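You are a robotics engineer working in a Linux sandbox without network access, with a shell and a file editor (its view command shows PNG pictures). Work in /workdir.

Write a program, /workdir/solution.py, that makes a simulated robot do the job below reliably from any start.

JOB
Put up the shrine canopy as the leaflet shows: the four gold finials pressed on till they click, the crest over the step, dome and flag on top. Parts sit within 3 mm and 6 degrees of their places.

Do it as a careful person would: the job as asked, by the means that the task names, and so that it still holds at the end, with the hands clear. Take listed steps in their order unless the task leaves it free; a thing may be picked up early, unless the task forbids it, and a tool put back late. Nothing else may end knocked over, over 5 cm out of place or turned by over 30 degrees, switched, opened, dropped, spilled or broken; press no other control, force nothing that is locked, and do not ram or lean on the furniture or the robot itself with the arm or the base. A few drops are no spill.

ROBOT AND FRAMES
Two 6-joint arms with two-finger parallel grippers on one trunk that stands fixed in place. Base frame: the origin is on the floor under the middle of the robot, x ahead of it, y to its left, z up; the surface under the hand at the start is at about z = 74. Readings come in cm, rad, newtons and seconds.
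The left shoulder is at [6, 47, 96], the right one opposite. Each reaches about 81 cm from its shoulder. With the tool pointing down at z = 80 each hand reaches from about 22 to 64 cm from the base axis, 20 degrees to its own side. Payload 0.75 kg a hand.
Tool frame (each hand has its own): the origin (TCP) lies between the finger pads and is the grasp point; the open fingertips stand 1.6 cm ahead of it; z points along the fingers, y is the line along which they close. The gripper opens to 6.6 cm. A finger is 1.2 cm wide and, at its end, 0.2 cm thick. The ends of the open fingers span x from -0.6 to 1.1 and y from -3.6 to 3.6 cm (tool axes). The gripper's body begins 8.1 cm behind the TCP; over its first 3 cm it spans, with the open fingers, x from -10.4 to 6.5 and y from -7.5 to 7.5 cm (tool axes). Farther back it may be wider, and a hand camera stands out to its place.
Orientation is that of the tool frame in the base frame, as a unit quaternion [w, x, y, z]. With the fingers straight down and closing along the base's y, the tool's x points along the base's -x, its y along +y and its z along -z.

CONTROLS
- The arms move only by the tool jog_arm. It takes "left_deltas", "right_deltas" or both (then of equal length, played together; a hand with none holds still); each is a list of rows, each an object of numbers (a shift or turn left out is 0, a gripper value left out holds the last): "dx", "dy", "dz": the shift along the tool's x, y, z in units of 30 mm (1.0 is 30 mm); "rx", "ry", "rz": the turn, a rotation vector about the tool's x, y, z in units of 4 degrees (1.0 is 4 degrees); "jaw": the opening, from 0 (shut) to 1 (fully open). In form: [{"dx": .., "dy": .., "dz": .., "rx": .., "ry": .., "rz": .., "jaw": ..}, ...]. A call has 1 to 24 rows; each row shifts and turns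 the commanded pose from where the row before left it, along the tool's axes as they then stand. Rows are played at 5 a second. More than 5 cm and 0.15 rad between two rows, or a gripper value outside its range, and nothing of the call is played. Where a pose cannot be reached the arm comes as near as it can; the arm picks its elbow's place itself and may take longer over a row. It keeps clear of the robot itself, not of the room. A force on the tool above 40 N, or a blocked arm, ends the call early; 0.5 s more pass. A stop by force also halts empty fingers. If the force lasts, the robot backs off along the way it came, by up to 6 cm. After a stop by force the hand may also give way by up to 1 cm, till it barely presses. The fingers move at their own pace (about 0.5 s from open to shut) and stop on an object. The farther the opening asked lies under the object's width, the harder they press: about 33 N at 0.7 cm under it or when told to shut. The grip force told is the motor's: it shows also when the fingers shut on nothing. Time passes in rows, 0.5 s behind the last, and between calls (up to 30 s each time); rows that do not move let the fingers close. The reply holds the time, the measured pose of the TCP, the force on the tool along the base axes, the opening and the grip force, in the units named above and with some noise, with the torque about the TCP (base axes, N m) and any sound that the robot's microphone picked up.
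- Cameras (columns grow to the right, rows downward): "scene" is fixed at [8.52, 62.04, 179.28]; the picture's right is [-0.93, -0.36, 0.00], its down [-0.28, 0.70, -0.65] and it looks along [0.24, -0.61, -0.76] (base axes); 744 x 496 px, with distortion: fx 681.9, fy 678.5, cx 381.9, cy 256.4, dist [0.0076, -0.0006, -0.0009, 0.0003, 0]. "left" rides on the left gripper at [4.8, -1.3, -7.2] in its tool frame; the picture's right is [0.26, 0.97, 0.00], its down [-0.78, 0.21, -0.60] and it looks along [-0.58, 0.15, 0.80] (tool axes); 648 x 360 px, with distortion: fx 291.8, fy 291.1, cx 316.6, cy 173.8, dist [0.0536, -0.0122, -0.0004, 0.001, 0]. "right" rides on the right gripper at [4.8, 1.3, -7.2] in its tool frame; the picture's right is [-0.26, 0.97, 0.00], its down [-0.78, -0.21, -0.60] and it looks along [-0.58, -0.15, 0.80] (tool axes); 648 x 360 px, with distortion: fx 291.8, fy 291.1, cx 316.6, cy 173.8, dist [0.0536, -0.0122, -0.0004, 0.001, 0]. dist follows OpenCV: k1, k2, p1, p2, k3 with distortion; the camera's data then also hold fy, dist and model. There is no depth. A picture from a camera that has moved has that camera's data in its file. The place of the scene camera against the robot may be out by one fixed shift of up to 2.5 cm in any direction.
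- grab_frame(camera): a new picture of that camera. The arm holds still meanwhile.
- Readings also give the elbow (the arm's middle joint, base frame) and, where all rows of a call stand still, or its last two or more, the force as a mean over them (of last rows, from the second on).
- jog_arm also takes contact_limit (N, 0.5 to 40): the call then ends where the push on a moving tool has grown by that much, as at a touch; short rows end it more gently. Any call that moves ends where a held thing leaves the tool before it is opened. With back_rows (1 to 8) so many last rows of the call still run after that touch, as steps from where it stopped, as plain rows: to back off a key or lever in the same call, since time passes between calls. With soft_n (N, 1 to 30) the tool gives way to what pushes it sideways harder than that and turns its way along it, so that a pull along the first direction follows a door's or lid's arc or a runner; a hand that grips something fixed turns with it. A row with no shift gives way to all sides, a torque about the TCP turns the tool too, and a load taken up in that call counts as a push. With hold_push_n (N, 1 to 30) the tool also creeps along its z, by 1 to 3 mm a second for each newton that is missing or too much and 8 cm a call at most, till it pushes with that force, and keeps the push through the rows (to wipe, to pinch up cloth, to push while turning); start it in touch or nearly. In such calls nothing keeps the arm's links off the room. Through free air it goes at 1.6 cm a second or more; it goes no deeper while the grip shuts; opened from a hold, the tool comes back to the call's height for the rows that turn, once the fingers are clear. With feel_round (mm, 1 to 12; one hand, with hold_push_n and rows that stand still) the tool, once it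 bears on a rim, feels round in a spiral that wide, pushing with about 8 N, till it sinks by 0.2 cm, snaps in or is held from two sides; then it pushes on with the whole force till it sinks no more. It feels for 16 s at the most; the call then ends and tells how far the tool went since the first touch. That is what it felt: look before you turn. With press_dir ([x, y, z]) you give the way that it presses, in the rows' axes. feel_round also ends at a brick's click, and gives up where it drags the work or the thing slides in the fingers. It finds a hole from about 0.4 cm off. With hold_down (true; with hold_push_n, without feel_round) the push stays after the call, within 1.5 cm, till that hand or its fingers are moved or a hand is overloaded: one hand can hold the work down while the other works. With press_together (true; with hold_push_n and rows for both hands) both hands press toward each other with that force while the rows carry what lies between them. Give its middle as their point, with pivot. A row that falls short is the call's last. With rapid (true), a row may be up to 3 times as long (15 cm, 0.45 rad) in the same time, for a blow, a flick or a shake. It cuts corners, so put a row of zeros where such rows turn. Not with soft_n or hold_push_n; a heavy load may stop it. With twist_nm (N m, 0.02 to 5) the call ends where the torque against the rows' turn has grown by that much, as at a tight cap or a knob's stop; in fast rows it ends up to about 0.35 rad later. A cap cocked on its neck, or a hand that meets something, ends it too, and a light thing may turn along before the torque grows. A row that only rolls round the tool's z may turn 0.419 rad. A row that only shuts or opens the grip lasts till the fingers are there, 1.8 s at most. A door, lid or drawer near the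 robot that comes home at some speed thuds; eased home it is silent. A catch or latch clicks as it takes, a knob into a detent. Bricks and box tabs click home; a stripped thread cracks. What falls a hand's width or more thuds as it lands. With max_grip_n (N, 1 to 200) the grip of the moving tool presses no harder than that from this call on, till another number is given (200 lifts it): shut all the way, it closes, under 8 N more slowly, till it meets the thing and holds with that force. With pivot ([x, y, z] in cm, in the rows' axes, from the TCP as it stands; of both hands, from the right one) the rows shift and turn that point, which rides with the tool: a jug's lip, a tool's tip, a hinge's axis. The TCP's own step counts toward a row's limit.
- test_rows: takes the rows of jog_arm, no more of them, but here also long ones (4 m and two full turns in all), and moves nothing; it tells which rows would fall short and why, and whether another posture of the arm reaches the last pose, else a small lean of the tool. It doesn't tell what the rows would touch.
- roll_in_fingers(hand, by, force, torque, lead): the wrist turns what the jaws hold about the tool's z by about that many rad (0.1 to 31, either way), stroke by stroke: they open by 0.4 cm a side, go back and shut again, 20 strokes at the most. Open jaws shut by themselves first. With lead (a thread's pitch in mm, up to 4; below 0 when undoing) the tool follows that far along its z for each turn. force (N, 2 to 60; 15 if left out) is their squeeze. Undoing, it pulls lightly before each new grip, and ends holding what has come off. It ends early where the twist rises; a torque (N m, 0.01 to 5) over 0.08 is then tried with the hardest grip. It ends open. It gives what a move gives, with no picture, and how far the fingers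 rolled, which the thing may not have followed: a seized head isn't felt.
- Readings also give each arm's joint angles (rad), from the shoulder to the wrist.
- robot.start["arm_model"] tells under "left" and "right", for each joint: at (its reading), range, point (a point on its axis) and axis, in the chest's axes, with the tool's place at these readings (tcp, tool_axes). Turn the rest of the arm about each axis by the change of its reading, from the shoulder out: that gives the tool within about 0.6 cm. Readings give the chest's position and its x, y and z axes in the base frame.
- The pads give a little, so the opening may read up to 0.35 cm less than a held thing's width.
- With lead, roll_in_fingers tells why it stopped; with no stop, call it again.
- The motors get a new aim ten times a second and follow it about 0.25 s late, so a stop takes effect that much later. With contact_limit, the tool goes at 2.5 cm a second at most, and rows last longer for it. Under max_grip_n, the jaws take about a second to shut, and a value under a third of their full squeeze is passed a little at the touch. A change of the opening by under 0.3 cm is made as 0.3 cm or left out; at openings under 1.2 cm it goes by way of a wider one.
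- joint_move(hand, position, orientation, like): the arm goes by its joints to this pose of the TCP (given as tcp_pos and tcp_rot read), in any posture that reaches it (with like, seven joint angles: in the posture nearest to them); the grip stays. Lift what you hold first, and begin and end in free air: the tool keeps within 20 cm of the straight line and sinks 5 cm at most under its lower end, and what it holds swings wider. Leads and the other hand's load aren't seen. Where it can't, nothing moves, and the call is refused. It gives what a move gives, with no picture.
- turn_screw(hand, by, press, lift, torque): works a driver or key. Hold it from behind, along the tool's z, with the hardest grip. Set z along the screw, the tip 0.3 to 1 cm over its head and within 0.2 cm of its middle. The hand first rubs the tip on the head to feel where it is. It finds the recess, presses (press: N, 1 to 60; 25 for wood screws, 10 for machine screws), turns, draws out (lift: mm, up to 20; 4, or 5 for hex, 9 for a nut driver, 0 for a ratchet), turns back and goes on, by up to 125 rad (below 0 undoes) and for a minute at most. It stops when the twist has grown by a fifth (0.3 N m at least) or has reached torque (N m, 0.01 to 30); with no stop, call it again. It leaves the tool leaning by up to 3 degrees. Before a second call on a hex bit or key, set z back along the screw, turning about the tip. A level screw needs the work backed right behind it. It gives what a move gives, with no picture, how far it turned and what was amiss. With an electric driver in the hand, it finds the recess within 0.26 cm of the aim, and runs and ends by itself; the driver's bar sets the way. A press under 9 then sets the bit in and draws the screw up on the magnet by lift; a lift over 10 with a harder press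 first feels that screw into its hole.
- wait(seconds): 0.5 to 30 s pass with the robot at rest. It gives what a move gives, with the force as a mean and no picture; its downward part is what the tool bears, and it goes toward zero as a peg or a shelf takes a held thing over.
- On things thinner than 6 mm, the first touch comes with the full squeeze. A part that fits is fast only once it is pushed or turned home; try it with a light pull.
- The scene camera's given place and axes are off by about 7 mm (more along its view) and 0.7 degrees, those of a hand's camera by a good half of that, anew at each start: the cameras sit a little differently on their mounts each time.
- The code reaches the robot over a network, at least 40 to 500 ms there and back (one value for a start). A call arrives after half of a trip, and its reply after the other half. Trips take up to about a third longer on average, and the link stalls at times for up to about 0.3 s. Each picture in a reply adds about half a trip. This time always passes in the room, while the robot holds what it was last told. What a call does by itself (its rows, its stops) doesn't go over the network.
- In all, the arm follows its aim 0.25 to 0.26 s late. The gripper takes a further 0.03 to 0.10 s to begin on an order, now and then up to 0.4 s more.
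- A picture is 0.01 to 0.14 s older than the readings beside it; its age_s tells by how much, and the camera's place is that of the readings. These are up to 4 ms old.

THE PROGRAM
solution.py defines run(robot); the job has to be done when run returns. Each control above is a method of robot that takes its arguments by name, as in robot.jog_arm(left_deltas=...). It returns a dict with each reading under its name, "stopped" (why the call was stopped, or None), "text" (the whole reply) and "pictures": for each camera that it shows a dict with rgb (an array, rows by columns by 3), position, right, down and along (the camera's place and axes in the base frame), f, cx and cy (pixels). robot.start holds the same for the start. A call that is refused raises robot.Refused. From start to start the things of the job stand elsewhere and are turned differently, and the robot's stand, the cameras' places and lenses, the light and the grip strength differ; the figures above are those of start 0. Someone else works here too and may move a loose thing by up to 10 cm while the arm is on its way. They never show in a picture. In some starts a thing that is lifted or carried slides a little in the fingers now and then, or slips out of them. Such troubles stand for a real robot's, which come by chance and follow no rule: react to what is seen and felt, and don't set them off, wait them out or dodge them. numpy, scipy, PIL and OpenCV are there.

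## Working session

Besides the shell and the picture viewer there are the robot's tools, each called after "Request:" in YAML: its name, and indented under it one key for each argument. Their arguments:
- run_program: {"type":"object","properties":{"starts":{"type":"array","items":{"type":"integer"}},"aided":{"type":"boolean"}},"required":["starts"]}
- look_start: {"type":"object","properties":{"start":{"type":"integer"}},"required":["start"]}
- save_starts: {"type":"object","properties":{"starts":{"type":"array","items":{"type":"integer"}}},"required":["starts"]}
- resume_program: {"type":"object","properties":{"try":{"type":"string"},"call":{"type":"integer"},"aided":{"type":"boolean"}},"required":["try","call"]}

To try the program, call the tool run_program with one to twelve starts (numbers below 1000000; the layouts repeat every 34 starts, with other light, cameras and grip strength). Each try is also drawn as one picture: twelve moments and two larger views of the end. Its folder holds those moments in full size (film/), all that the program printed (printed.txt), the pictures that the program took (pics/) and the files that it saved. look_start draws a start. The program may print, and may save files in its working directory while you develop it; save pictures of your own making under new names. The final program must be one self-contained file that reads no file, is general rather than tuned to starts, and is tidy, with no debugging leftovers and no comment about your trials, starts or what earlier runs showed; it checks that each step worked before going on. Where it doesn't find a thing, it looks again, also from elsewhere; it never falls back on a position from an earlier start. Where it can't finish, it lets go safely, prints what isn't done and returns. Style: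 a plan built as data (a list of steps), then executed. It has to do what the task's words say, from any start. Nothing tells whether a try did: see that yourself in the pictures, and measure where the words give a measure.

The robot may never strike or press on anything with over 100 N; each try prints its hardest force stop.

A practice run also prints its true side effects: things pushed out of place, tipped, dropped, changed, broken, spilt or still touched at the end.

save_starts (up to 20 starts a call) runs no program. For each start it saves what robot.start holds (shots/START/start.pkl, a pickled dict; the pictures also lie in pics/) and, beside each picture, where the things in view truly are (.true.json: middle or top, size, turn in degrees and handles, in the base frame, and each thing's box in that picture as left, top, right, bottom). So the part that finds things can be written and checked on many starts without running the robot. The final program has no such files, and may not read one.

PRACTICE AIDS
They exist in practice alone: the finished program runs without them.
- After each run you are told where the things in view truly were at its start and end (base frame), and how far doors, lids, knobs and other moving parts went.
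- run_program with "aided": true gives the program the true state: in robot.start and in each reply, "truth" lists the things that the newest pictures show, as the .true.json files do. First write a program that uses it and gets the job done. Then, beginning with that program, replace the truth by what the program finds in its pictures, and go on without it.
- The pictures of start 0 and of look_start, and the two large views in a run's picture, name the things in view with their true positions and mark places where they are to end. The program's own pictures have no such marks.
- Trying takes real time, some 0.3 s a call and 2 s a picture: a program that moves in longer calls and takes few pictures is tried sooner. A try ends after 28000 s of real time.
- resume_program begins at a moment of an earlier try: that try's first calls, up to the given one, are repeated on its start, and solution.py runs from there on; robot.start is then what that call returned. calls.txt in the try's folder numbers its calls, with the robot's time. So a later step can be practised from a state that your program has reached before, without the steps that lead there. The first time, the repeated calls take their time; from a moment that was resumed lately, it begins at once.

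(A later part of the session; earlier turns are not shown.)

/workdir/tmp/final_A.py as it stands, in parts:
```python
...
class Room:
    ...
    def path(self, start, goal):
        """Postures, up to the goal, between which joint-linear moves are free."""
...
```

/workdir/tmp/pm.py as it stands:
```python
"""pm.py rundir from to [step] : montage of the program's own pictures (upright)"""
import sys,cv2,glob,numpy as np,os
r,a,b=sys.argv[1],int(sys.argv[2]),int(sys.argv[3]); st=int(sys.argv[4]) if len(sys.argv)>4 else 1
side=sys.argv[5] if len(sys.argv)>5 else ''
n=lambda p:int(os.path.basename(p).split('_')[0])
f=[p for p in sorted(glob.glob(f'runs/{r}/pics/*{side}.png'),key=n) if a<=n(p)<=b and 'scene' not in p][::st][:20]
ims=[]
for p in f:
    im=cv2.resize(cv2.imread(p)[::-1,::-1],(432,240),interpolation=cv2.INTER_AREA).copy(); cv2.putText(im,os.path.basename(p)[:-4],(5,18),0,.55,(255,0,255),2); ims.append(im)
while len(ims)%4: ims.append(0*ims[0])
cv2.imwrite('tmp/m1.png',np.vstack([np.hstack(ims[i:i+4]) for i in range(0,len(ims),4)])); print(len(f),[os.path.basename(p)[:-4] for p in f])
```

View /workdir/tmp/m2.png

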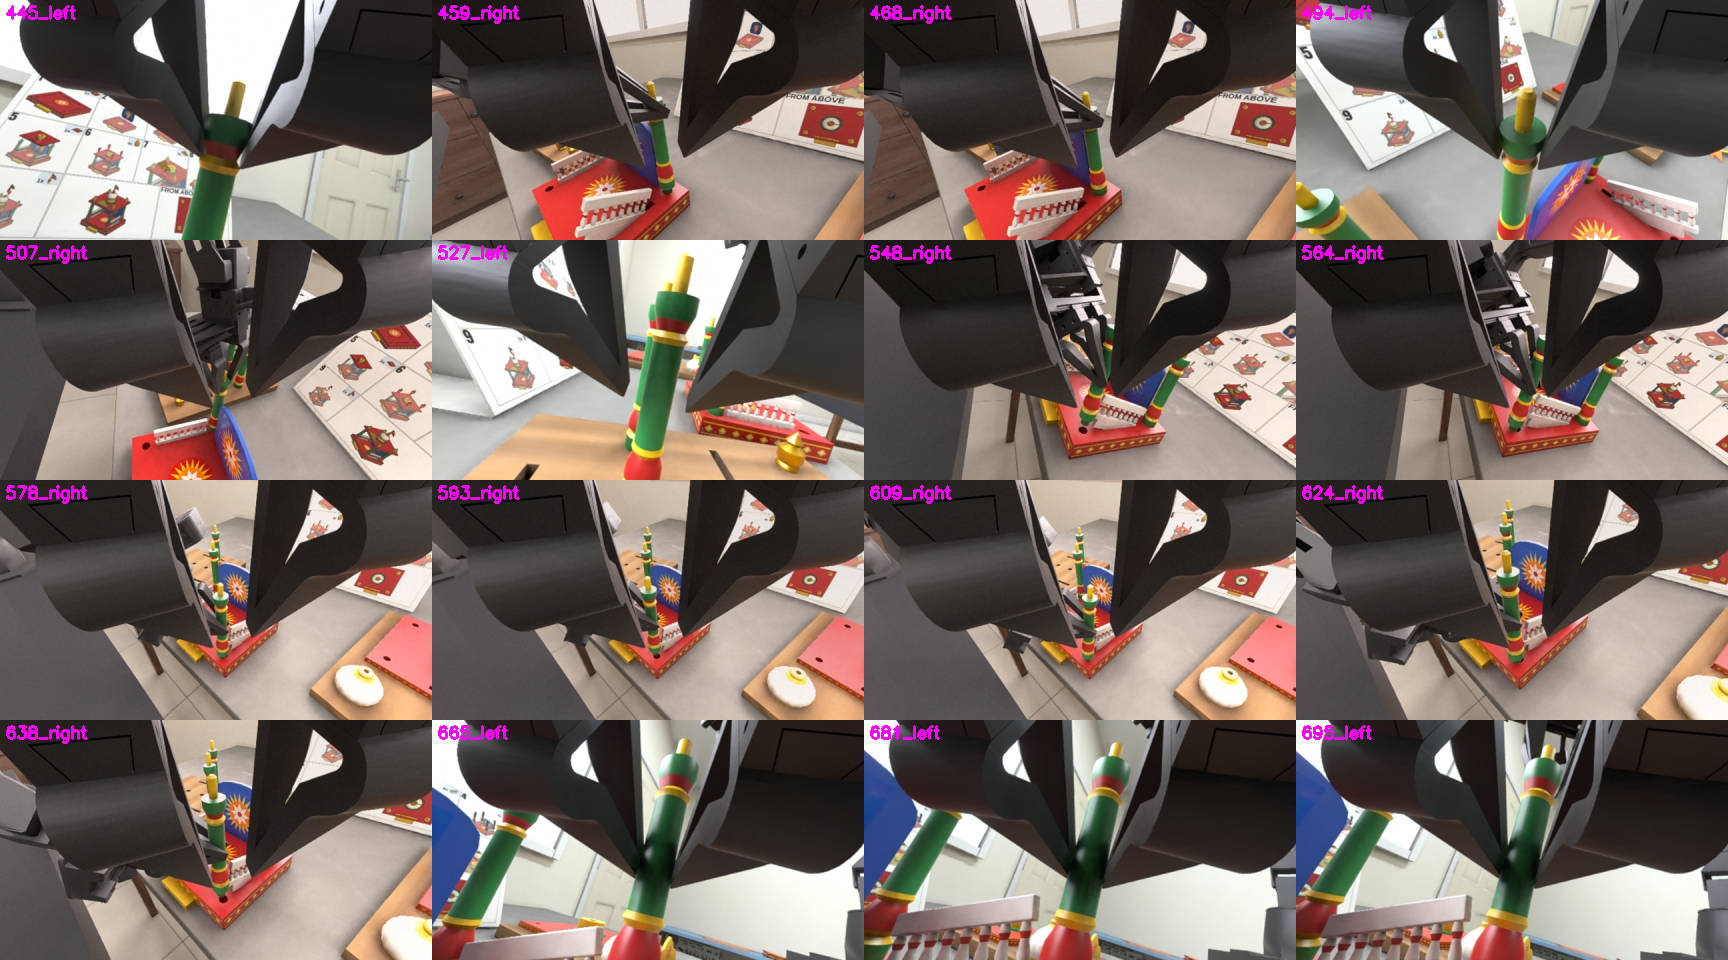

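```bash
cd /workdir && ls runs/046_start167/pics | grep png | sort -n | awk -F_ '$1>230 && $1<460' | tr '\n' ' ' | sed 's/.png//g;s/_left/L/g;s/_right/R/g'; python3 tmp/pm.py 046_start167 300 400 2
```

```text
231R 233L 234R 239L 240R 245R 249R 252R 255R 263L 266L 273L 278L 282R 287R 291R 298L 299R 306R 311R 312L 315R 316L 321R 322L 324R 325L 327R 328L 330R 331L 333R 334L 337R 338L 340R 341L 345R 346L 352R 356R 362L 364L 369L 374L 377L 378R 381L 382R 386L 387R 389L 390R 392L 393R 395L 396R 398L 399R 401L 402R 407L 408R 414R 418R 427L 430L 437L 445L 448L 449R 452L 453R 458L 459R 20 ['306_right', '312_left', '316_left', '322_left', '325_left', '328_left', '331_left', '334_left', '338_left', '341_left', '346_left', '356_right', '364_left', '374_left', '378_right', '382_right', '387_right', '390_right', '393_right', '396_right']
```

View /workdir/tmp/m1.png

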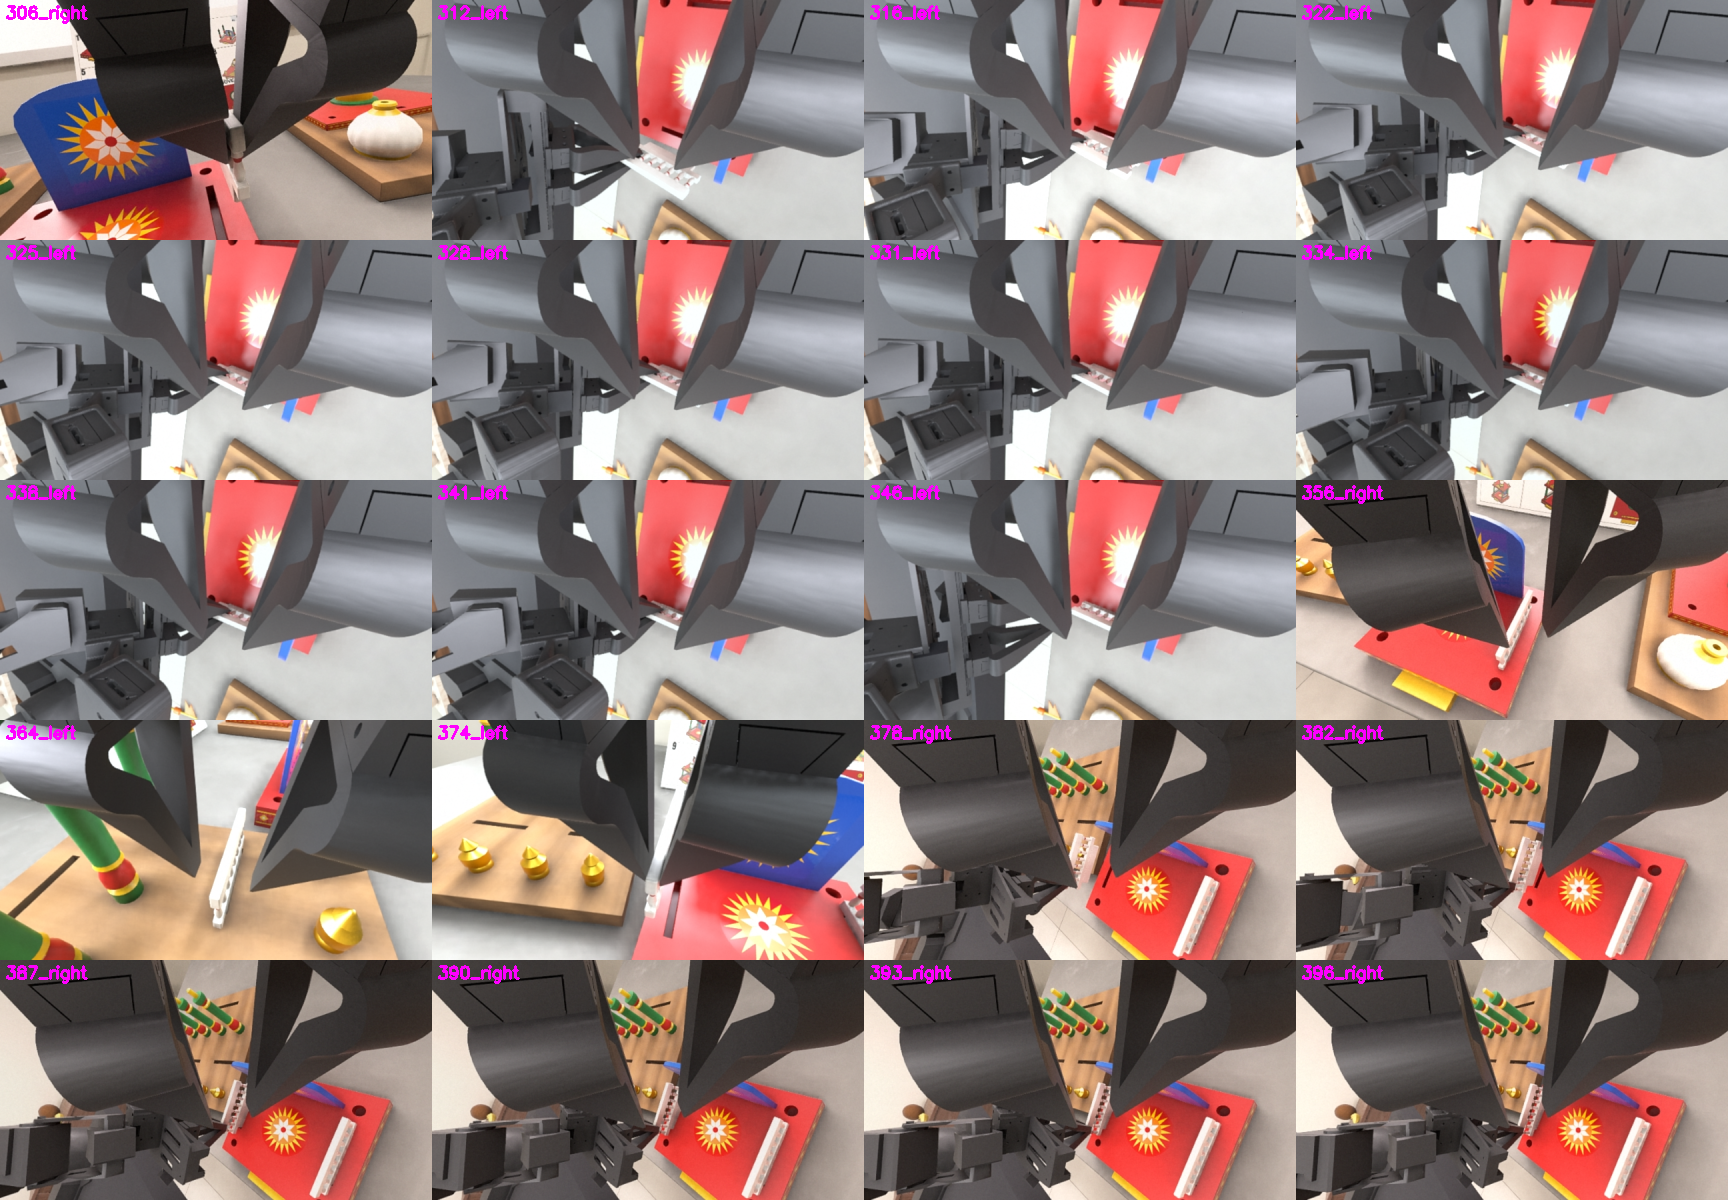

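```bash
cd /workdir && python3 tmp/pm.py 046_start163 908 996 1; cp tmp/m1.png tmp/m2.png;  python3 tmp/pm.py 046_start163 962 1010 1; awk '$1>=855 && $1<=935 {printf "%s:%s%s ", $1, int($2), substr($4,1,4)}' runs/046_start163/calls.txt
```

```text
20 ['908_right', '909_left', '911_right', '912_left', '916_right', '917_left', '920_right', '921_left', '925_right', '926_left', '935_right', '937_right', '942_right', '947_right', '952_right', '953_left', '955_right', '956_left', '961_right', '962_left']
14 ['962_left', '964_right', '965_left', '970_right', '971_left', '979_right', '982_right', '986_right', '988_right', '993_right', '996_right', '1000_right', '1004_right', '1008_right']
855:1111grab 856:1113jog_ 857:1113grab 858:1113grab 859:1115jog_ 860:1116jog_ 861:1118jog_ 862:1118grab 863:1132grab 864:1164jog_ 865:1164grab 866:1165grab 867:1166jog_ 868:1168jog_ 869:1170jog_ 870:1170grab 871:1171grab 872:1173join 873:1175join 874:1176join 875:1177wait 876:1179jog_ 877:1181join 878:1182join 879:1183wait 880:1183grab 881:1185jog_ 882:1185grab 883:1187jog_ 884:1188jog_ 885:1190jog_ 886:1192jog_ 887:1192grab 888:1194join 889:1195join 890:1196wait 891:1197grab 892:1212join 893:1214join 894:1215join 895:1216wait 896:1217grab 897:1230grab 898:1232jog_ 899:1232grab 900:1233grab 901:1234jog_ 902:1235jog_ 903:1237jog_ 904:1238jog_ 905:1238grab 906:1252grab 907:1255jog_ 908:1255grab 909:1256grab 910:1257jog_ 911:1258jog_ 912:1260jog_ 913:1260grab 914:1261grab 915:1262join 916:1264join 917:1266join 918:1267wait 919:1269join 920:1271join 921:1272wait 922:1272grab 923:1279join 924:1280wait 925:1280grab 926:1287jog_ 927:1289join 928:1290wait 929:1290grab 930:1292jog_ 931:1292grab 932:1294jog_ 933:1295jog_ 934:1296jog_ 935:1298jog_ 
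```

View /workdir/tmp/m2.png

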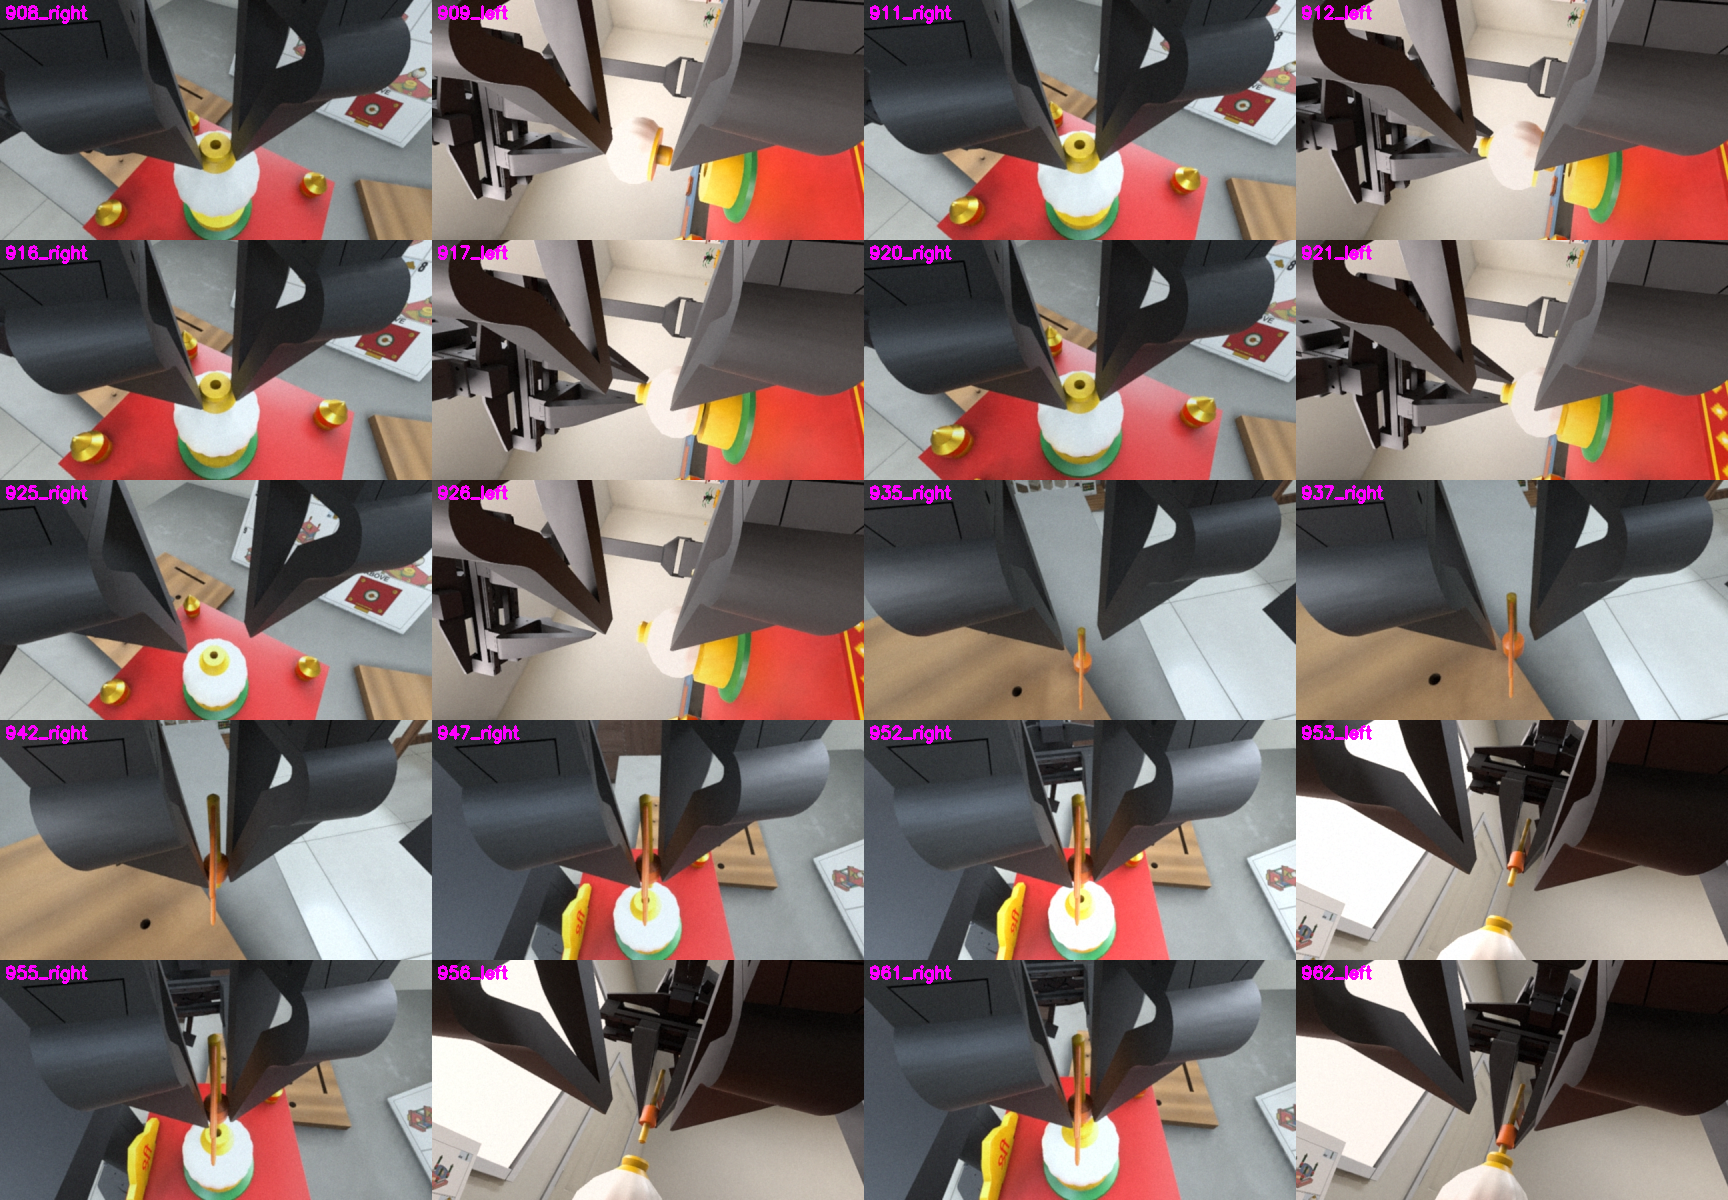

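View /workdir/tmp/m1.png

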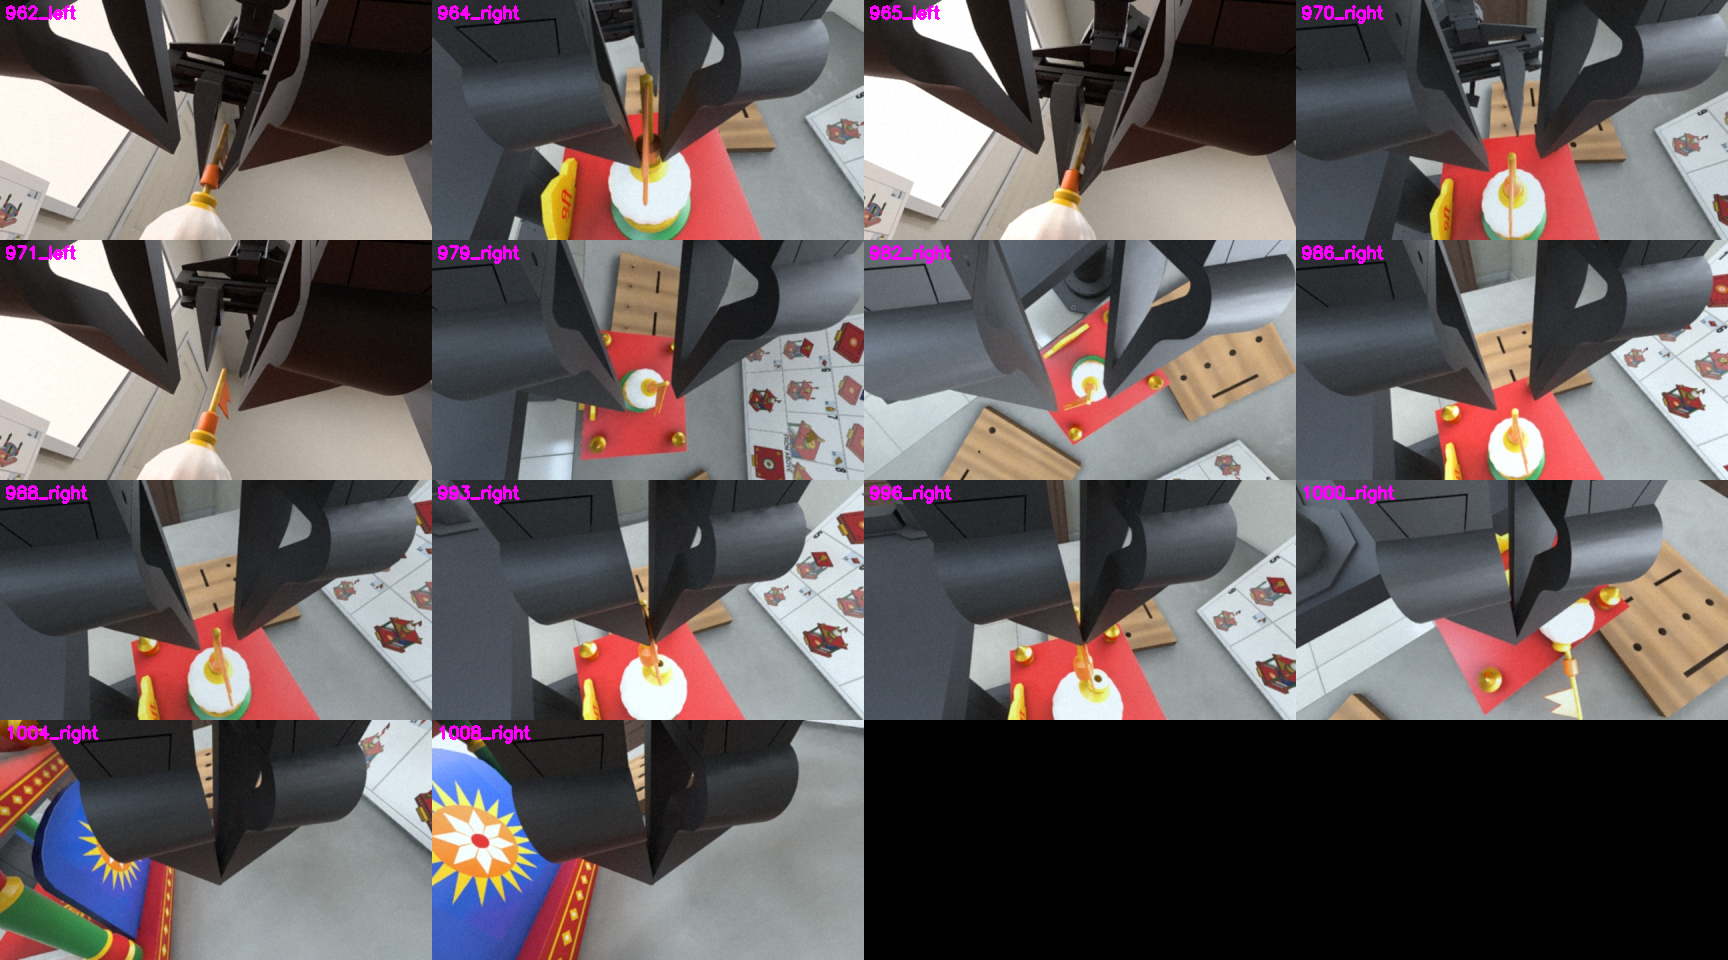

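```bash
cd /workdir && python3 - <<'E'
import cv2,numpy as np
ims=[]
for n in ('970_right','979_right','988_right','993_right','996_right','1000_right'):
    im=cv2.imread(f'runs/046_start163/pics/{n}.png')[::-1,::-1][90:360,230:450]; im=cv2.resize(im,None,fx=2.2,fy=2.2,interpolation=cv2.INTER_CUBIC); cv2.putText(im,n,(5,18),0,.55,(255,0,255),2); ims.append(im)
cv2.imwrite('tmp/m1.png',np.vstack([np.hstack(ims[:3]),np.hstack(ims[3:])]))
E
for n in 988 993 996 1000; do cut -c1-150 runs/046_start163/pics/${n}_right.json; echo; done; awk '$1>=929 && $1<=950 {printf "%s:%s%s ", $1, $2, substr($4,1,4)}' runs/046_start163/calls.txt
```

```text
{"position": [34.36, -26.95, 111.77], "right": [-0.9028, 0.4282, 0.0398], "down": [0.3637, 0.7111, 0.6018], "along": [0.2294, 0.5577, -0.7977], "f": 2

{"position": [34.33, -27.08, 114.14], "right": [-0.9071, 0.4181, 0.0484], "down": [0.3609, 0.7132, 0.601], "along": [0.2168, 0.5626, -0.7978], "f": 29

{"position": [34.95, -27.82, 113.61], "right": [-0.9494, 0.3097, 0.0513], "down": [0.2636, 0.6975, 0.6664], "along": [0.1705, 0.6461, -0.7439], "f": 2

{"position": [43.82, -28.04, 109.97], "right": [-0.6021, -0.7982, 0.016], "down": [-0.7283, 0.5574, 0.3986], "along": [-0.327, 0.2284, -0.917], "f": 2

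929:1290.2grab 930:1292.0jog_ 931:1292.2grab 932:1294.0jog_ 933:1295.2jog_ 934:1296.8jog_ 935:1298.8jog_ 936:1299.0grab 937:1301.0join 938:1302.2wait 939:1302.3grab 940:1304.9join 941:1306.7join 942:1307.8wait 943:1307.9grab 944:1315.4join 945:1316.8join 946:1318.0wait 947:1318.1grab 948:1323.6jog_ 949:1324.7wait 950:1324.9grab 
```

View /workdir/tmp/m1.png

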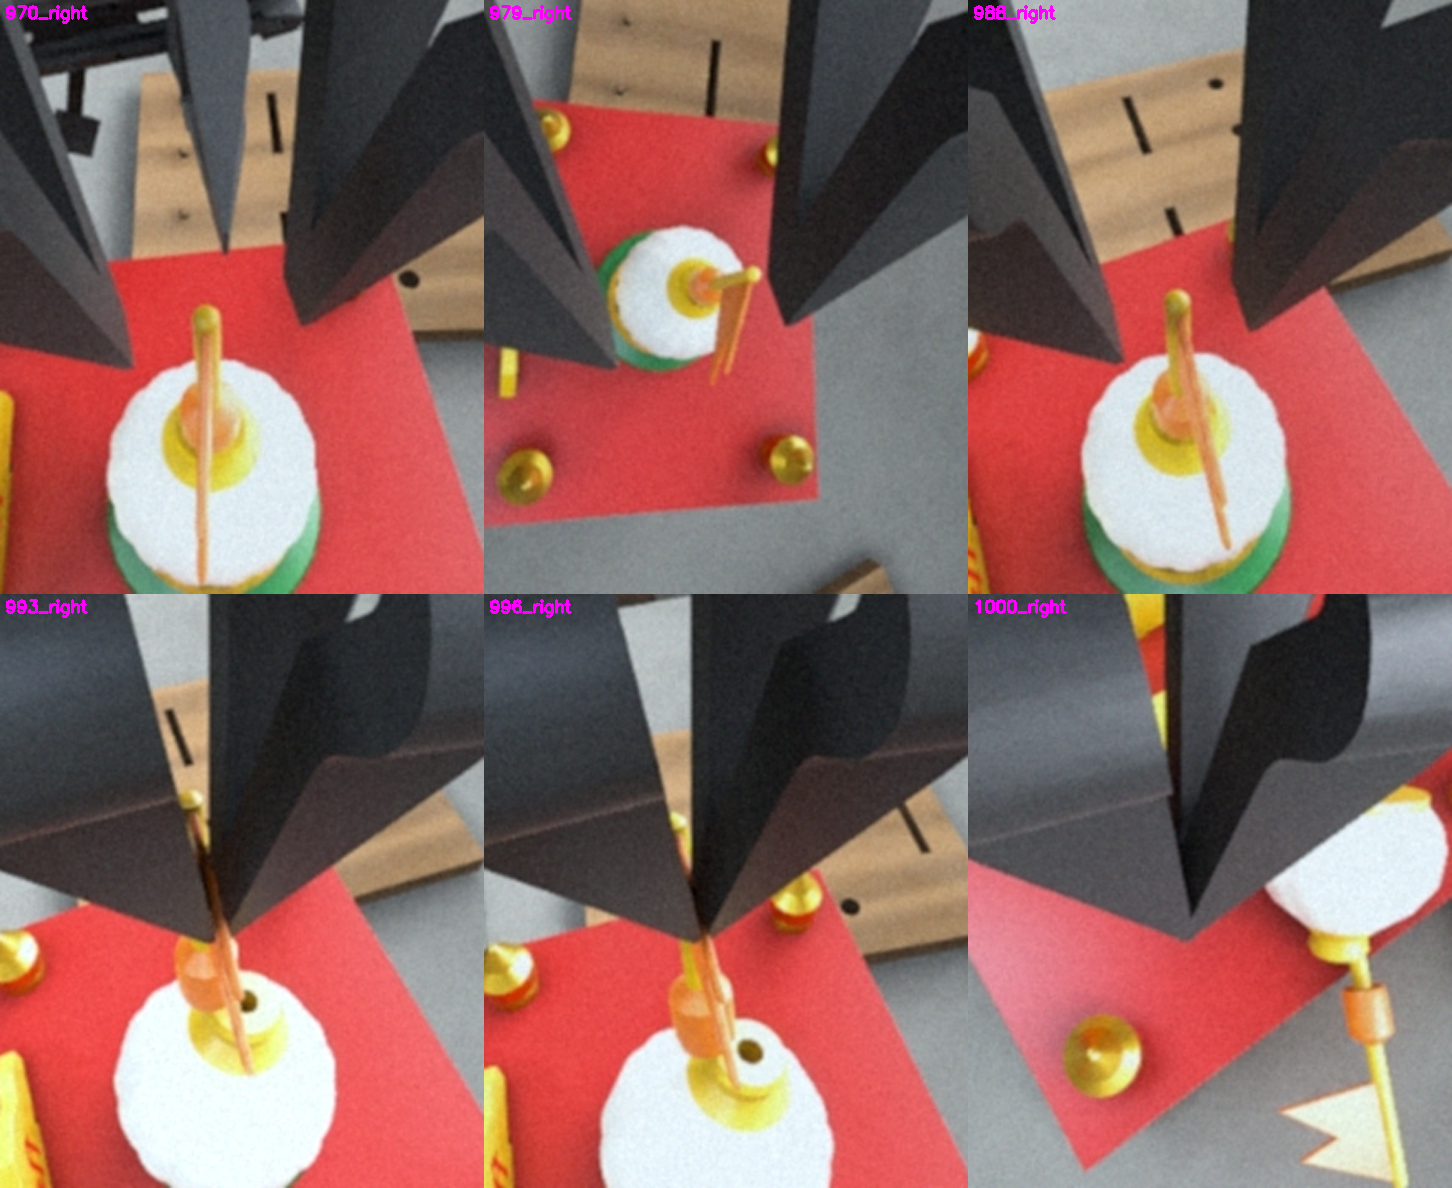

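```bash
cd /workdir && ls runs/046_start165/pics | grep png | sort -n | awk -F_ '$1>930' | tr '\n' ' ' | sed 's/.png//g;s/_left/L/g;s/_right/R/g' | cut -c1-900; python3 - <<'E'
import cv2,glob,numpy as np,os
n=lambda p:int(os.path.basename(p).split('_')[0])
f=[p for p in sorted(glob.glob('runs/046_start165/pics/*.png'),key=n) if n(p)>930]
print(len(f))
E
ls runs/046_start165/film; python3 tmp/pm.py 046_start165 965 1500 7
```

```text
934R 942R 946R 949R 955L 961R 966L 971R 976L 979L 985R 988R 991R 994R 997R 1000R 1004R 1010L 1015R 1021L 1028R 1033L 1036L 1039L 1042L 1045L 1048L 1053R 1056R 1059R 1063R 1068R 1071R 1075R 1080L 1085R 1091L 1097R 1102L 1105L 1110R 1113R 1117R 1120R 1123R 1126R 1129R 1135L 1141R 1146L 1151R 1156L 1160L 1165R 1168R 1171R 1174R 1178R 1183R 1188R 1194L 1199R 1205L 1211R 1217L 1220L 1225R 1228R 1231R 1234R 1238R 1241R 1244R 1250L 1256R 1262L 1267R 1272L 1275L 1280R 1283R 1286R 1290R 1294R 1297R 1300R 1306L 1311R 1318L 1324R 1329L 1332L 1335L 1338L 1341L 1344L 1348L 1351L 1354L 1357L 1360L 1363L 1366L 1369L 1372L 1376L 1381L 1383L 1392L 1395L 1398L 1401L 1407L 1410L 1415L 1419L 1423R 1431R 1433R 1438L 1439R 1451R 1455R 1456L 1458R 1459L 1463R 1464L 1466R 1467L 1471R 1472L 1479R 1481R 1486R 1495R 1499L 1504L 1507L 1513R 1514L 1524L 1528L 1529R 1531L 1532R 1537L 1538R 1540L 1541R 1543L 1544R 154
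158
00_0s.png
01_68s.png
02_123s.png
03_253s.png
04_397s.png
05_605s.png
06_881s.png
07_1089s.png
08_1357s.png
09_1757s.png
10_2162s.png
11_2629s.png
19 ['966_left', '994_right', '1028_right', '1053_right', '1080_left', '1113_right', '1141_right', '1171_right', '1205_left', '1234_right', '1267_right', '1294_right', '1329_left', '1351_left', '1372_left', '1401_left', '1433_right', '1459_left', '1479_right']
```

View /workdir/tmp/m1.png

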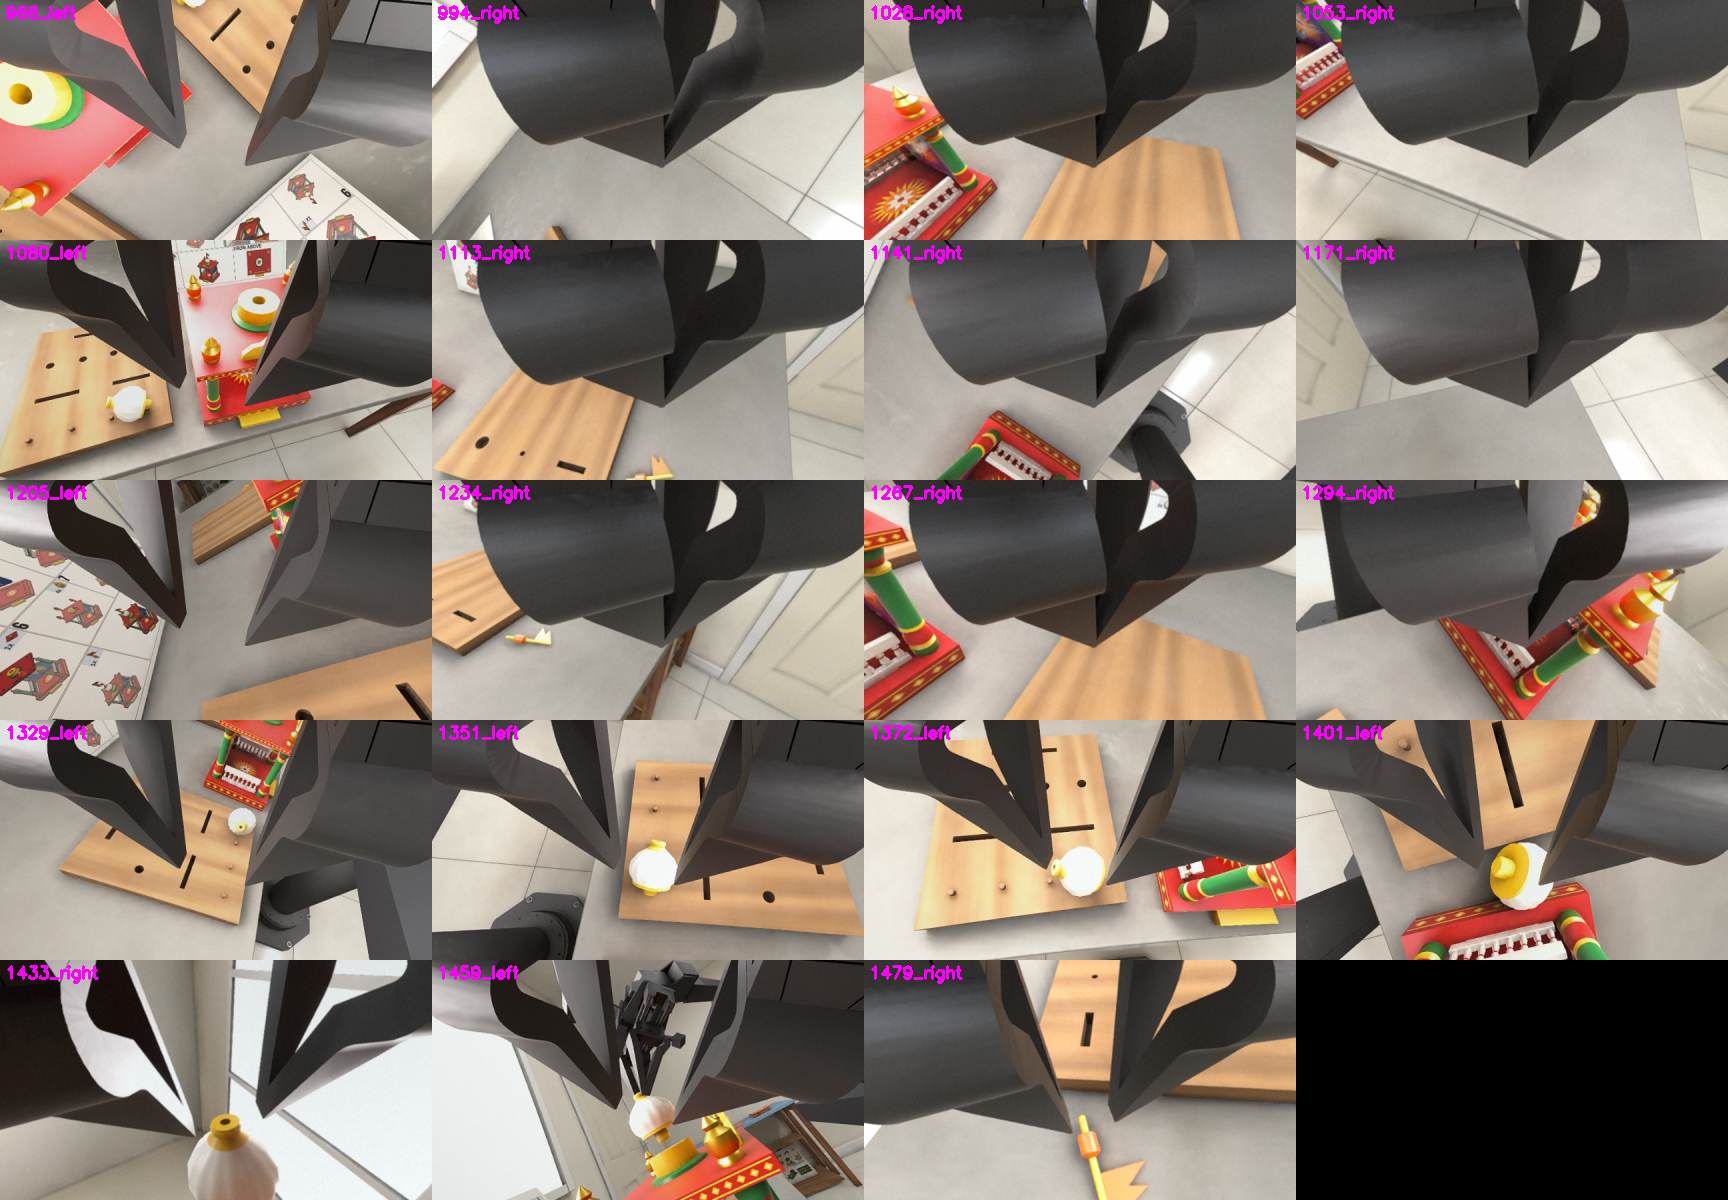

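```bash
cd /workdir
cat dev/spy.py; cat dev/st.py; grep -n "does not sit" runs/0{39,40,44}_*/log.txt | cut -c1-150
```

```text
# ---- development harness (never part of the final program)
import pickle, time, os, traceback, sys
np.set_printoptions(precision=2, suppress=True, linewidth=200)
LOGF=[None]; SPY=[None]; STEPS=set()
def log(*a):
    if LOGF[0]: print('%4d'%(len(SPY[0].log)-1),*a,file=LOGF[0],flush=True)
class Spy:
    def __init__(s, robot):
        s.r = robot; s.start = robot.start; s.Refused = robot.Refused; s.log = [('start', {}, robot.start)]; s.last = robot.start; s.snaps=[]; s.truth=robot.start.get('truth')
    def __getattr__(s, name):
        def call(**k):
            try: rep = getattr(s.r, name)(**k)
            except s.Refused as e:
                s.log.append((name, k, {'refused': str(e)})); log('REFUSED', name, e); raise
            slim = dict(rep); slim['pictures'] = {c: {a: b for a, b in p.items() if a != 'rgb'} for c, p in rep.get('pictures', {}).items()}
            s.log.append((name, k, slim)); s.truth=rep.get('truth')
            if 'clock' in rep:
                s.last = rep
                if tail(rep): log('TEXT', name, tail(rep)[:260])
            return rep
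        return call
def tail(rep): return ' | '.join(l for l in rep['text'].split('\n') if not l.startswith(('left_', 'right_', 'chest', 'clock')) and 'joints allow' not in l and not l.startswith('stops so far') and ' mean' not in l[:40])
def seen(R,t): return ' '.join('%d/%d'%tuple(R.world.tally(s,t)) for s in R.sights)
def true_finial(R,part):
    p=R.world.pose(part)[:3,3]; T=SPY[0] and SPY[0].truth
    return [(t['centre'],t['tilt']) for t in T or [] if part.name in t['name'] and norm(np.array(t['centre'][:2])-p[:2])<3]
def true_near(goal):
    T=SPY[0] and SPY[0].truth
    return [(t['centre'],t['tilt']) for t in T or [] if 'finial' in t['name'] and norm(np.array(t['centre'][:2])-goal[:2,3])<4]
def log_step(R,at):
    if at not in STEPS and SPY[0]:
        STEPS.add(at); W=R.world
        log('==',PLAN[at][0],'t',SPY[0].last.get('clock'),'cpu %.0f'%time.process_time())
        if at==1: log([(n,W.named(n).pose[:3,3],round(np.degrees(heading(W.named(n).pose[:,0])))) for n in KIT])
        if LOGF[0]: dump(R,'state_%d.pkl'%at)
def log_trouble(R):
    tb=traceback.extract_tb(sys.exc_info()[2]); log('!! TROUBLE',sys.exc_info()[1],'|',' '.join(f.name for f in tb[1:]))
    if LOGF[0]: dump(R,'trouble_%d.pkl'%(len(SPY[0].log)-1))
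def dump(R,path):
    W=R.world; ix=lambda p:W.things.index(p) if isinstance(p,Thing) else p
    pickle.dump(dict(joints=W.joints,gap=W.gap,errors=W.errors,measured_at=W.measured_at,cov=W.cov.astype(np.float32),things=[(t.pose,ix(t.parent),t.seat) for t in W.things],
        rig={k:v for k,v in R.__dict__.items() if k in('aim','backdrop','visited','width','drawn','surveyed','tray_home','setbacks')}),open(path,'wb'))
def undump(R,path):
    R.world.calibrated=True
    d=pickle.load(open(path,'rb')); W=R.world
    for k in('joints','gap','errors','measured_at'): setattr(W,k,d[k])
    W.cov=d['cov'].astype(float)
    seats=[a[2] for _,_,a in PLAN if len(a)==3]
    for t,(p,par,seat) in zip(W.things,d['things']): t.pose,t.parent,t.seat=p,W.things[par] if isinstance(par,int) else par,None if seat is None else min(seats,key=lambda s:norm(s-seat))
    R.__dict__.update(d['rig'])
_update=World.update
def _recorded(W,view):
    out=_update(W,view); r=SPY[0]
    if r: r.snaps.append(dict(call=len(r.log)-1,hand=view.hand,joints=dict(W.joints),gap=dict(W.gap),errors={h:e.copy() for h,e in W.errors.items()},measured_at=dict(W.measured_at),things=[(t.name,W.pose(t),out.get(t,(0,0))) for t in W.things]))
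    return out
World.update=_recorded
def after(cls,name,fn):
    old=getattr(cls,name)
    def new(s,*a,**k):
        out=old(s,*a,**k)
        if LOGF[0]:
            try: fn(s,out,*a,**k)
            except Exception as e: log('LOGFAIL',name,repr(e))
        return out
    setattr(cls,name,new)
def before(cls,name,fn):
    old=getattr(cls,name)
    def new(s,*a,**k):
        if LOGF[0]:
            try: fn(s,*a,**k)
            except Exception as e: log('LOGFAIL',name,repr(e))
        return old(s,*a,**k)
    setattr(cls,name,new)
D6=(1,1,1,57,57,57)
after(Rig,'glide',lambda s,o,hand,goal,step=1,pivot=0,push=0: push>10 and log('      press',push,tail(s.reply),to_twist(inv(goal)@s.world.tool(hand))*D6,s.reply[hand+'_contact_force'],s.world.gap[hand],true_near(goal)))
after(Scout,'relocate',lambda s,o,t: o and log('   relocated',t.name,s.world.tally(s.sights[-1],t),s.world.pose(t)[:3,3],lean_of(t.pose)*57))
after(Scout,'confirm',lambda s,o,t: log('   confirm',t.name,o,seen(s,t),s.world.pose(t)[:3,3],'rel',None if t.parent is None else to_twist(t.pose)*D6))
after(Handler,'close_in',lambda s,o,hand,goal,back: log('      close',back,o,(inv(s.world.tool(hand))@goal@shift(0,0,-back))[:3,3],s.reply[hand+'_contact_force']))
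before(Handler,'pick',lambda s,hand,part,lean,i: log(part.name,hand,i,np.degrees(lean_of(grasps_of(part.name).tools[i]@DOWN)).round(),grasps_of(part.name).tools[i][:3,3]))
for _n in('pull_nearer','set_down','draw'): before(Handler,_n,lambda s,*a,_n=_n: log('  ',_n,getattr(a[0],'name',a[0])))
after(Handler,'hand_over',lambda s,o,g,part,*a: log('   hand_over',g,part.name,o,seen(s,part)))
after(Builder,'best_hand',lambda s,o,part,*a: log('   best hand',part.name,o))
after(Builder,'seat',lambda s,o,part,place,spin: log('   seated',s.offset(part,place)*D6,seen(s,part),true_finial(s,part)))
_insist=Rig.insist
def _ins(s,*things):
    f=sys._getframe(1)
    if f.f_code.co_name=='measure':
        q=f.f_locals['self']; log('   tip',q.tip_now(),'rot',np.degrees(to_twist(inv(q.world.pose(q.base)@q.seat)@q.world.pose(q.part))[3:]),s.reply.get(q.hand+'_contact_force'),seen(s,q.part),seen(s,q.base),true_finial(s,q.part))
    elif f.f_code.co_name in('inspect','draw'): log('   insist',[(t.name,seen(s,t),to_twist(t.pose)*D6) for t in things])
    return _insist(s,*things)
Rig.insist=_ins
_follow=follow_in_grip
def follow_in_grip(world,view,part,m,e):
    again=_follow(world,view,part,m,e)
    if again: log('   followed',part.name,(m,e),world.tally(again,part))
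    return again
def _step(at,action):
    def go(R,*a):
        log_step(R,at)
        try: return action(R,*a)
        except Exception: log_trouble(R); raise
    return go
PLAN[:]=[(t,_step(k,f),a) for k,(t,f,a) in enumerate(PLAN)]
Builder.recover=_step(0,Builder.recover)
_run=run
def run(robot):
    r=SPY[0]=Spy(robot); LOGF[0]=open('log.txt','w')
    try: _run(r)
    except Exception: traceback.print_exc(); log(traceback.format_exc())
    finally:
        log('END t',r.last.get('clock'),'cpu %.0f'%time.process_time()); pickle.dump(r.log,open('log.pkl','wb')); pickle.dump(r.snaps,open('snaps.pkl','wb'))
"""load(run, file) -> a Builder in the state of a dump"""
import sys; sys.path.insert(0,'/workdir/dev')
from off import *
import lib
def load(run,f):
    run=sorted(glob.glob('/workdir/runs/'+run+'*'))[0]; log=pickle.load(open(run+'/log.pkl','rb'))
    class R: start=log[0][2]
    B=Builder(R); undump(B,run+'/'+f+'.pkl'); return B,B.world,log
def truth_at(log,call,name):
    for n,k,rep in log[call::-1]:
        T=[t for t in rep.get('truth') or [] if name in t['name']]
        if T: return [(t['centre'],t['tilt'],t['yaw']) for t in T]
runs/039_start127/log.txt:58: 249 !! TROUBLE the railing does not sit in its place | fit bring new seat
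runs/040_start135/log.txt:92: 418 !! TROUBLE the railing does not sit in its place | fit bring new seat
runs/044_start110/log.txt:236: 995 !! TROUBLE the flag does not sit in its place | fit bring new seat
runs/044_start120/log.txt:17: 124 !! TROUBLE the dome does not sit in its place | clear_way stow_dome bring new seat
```

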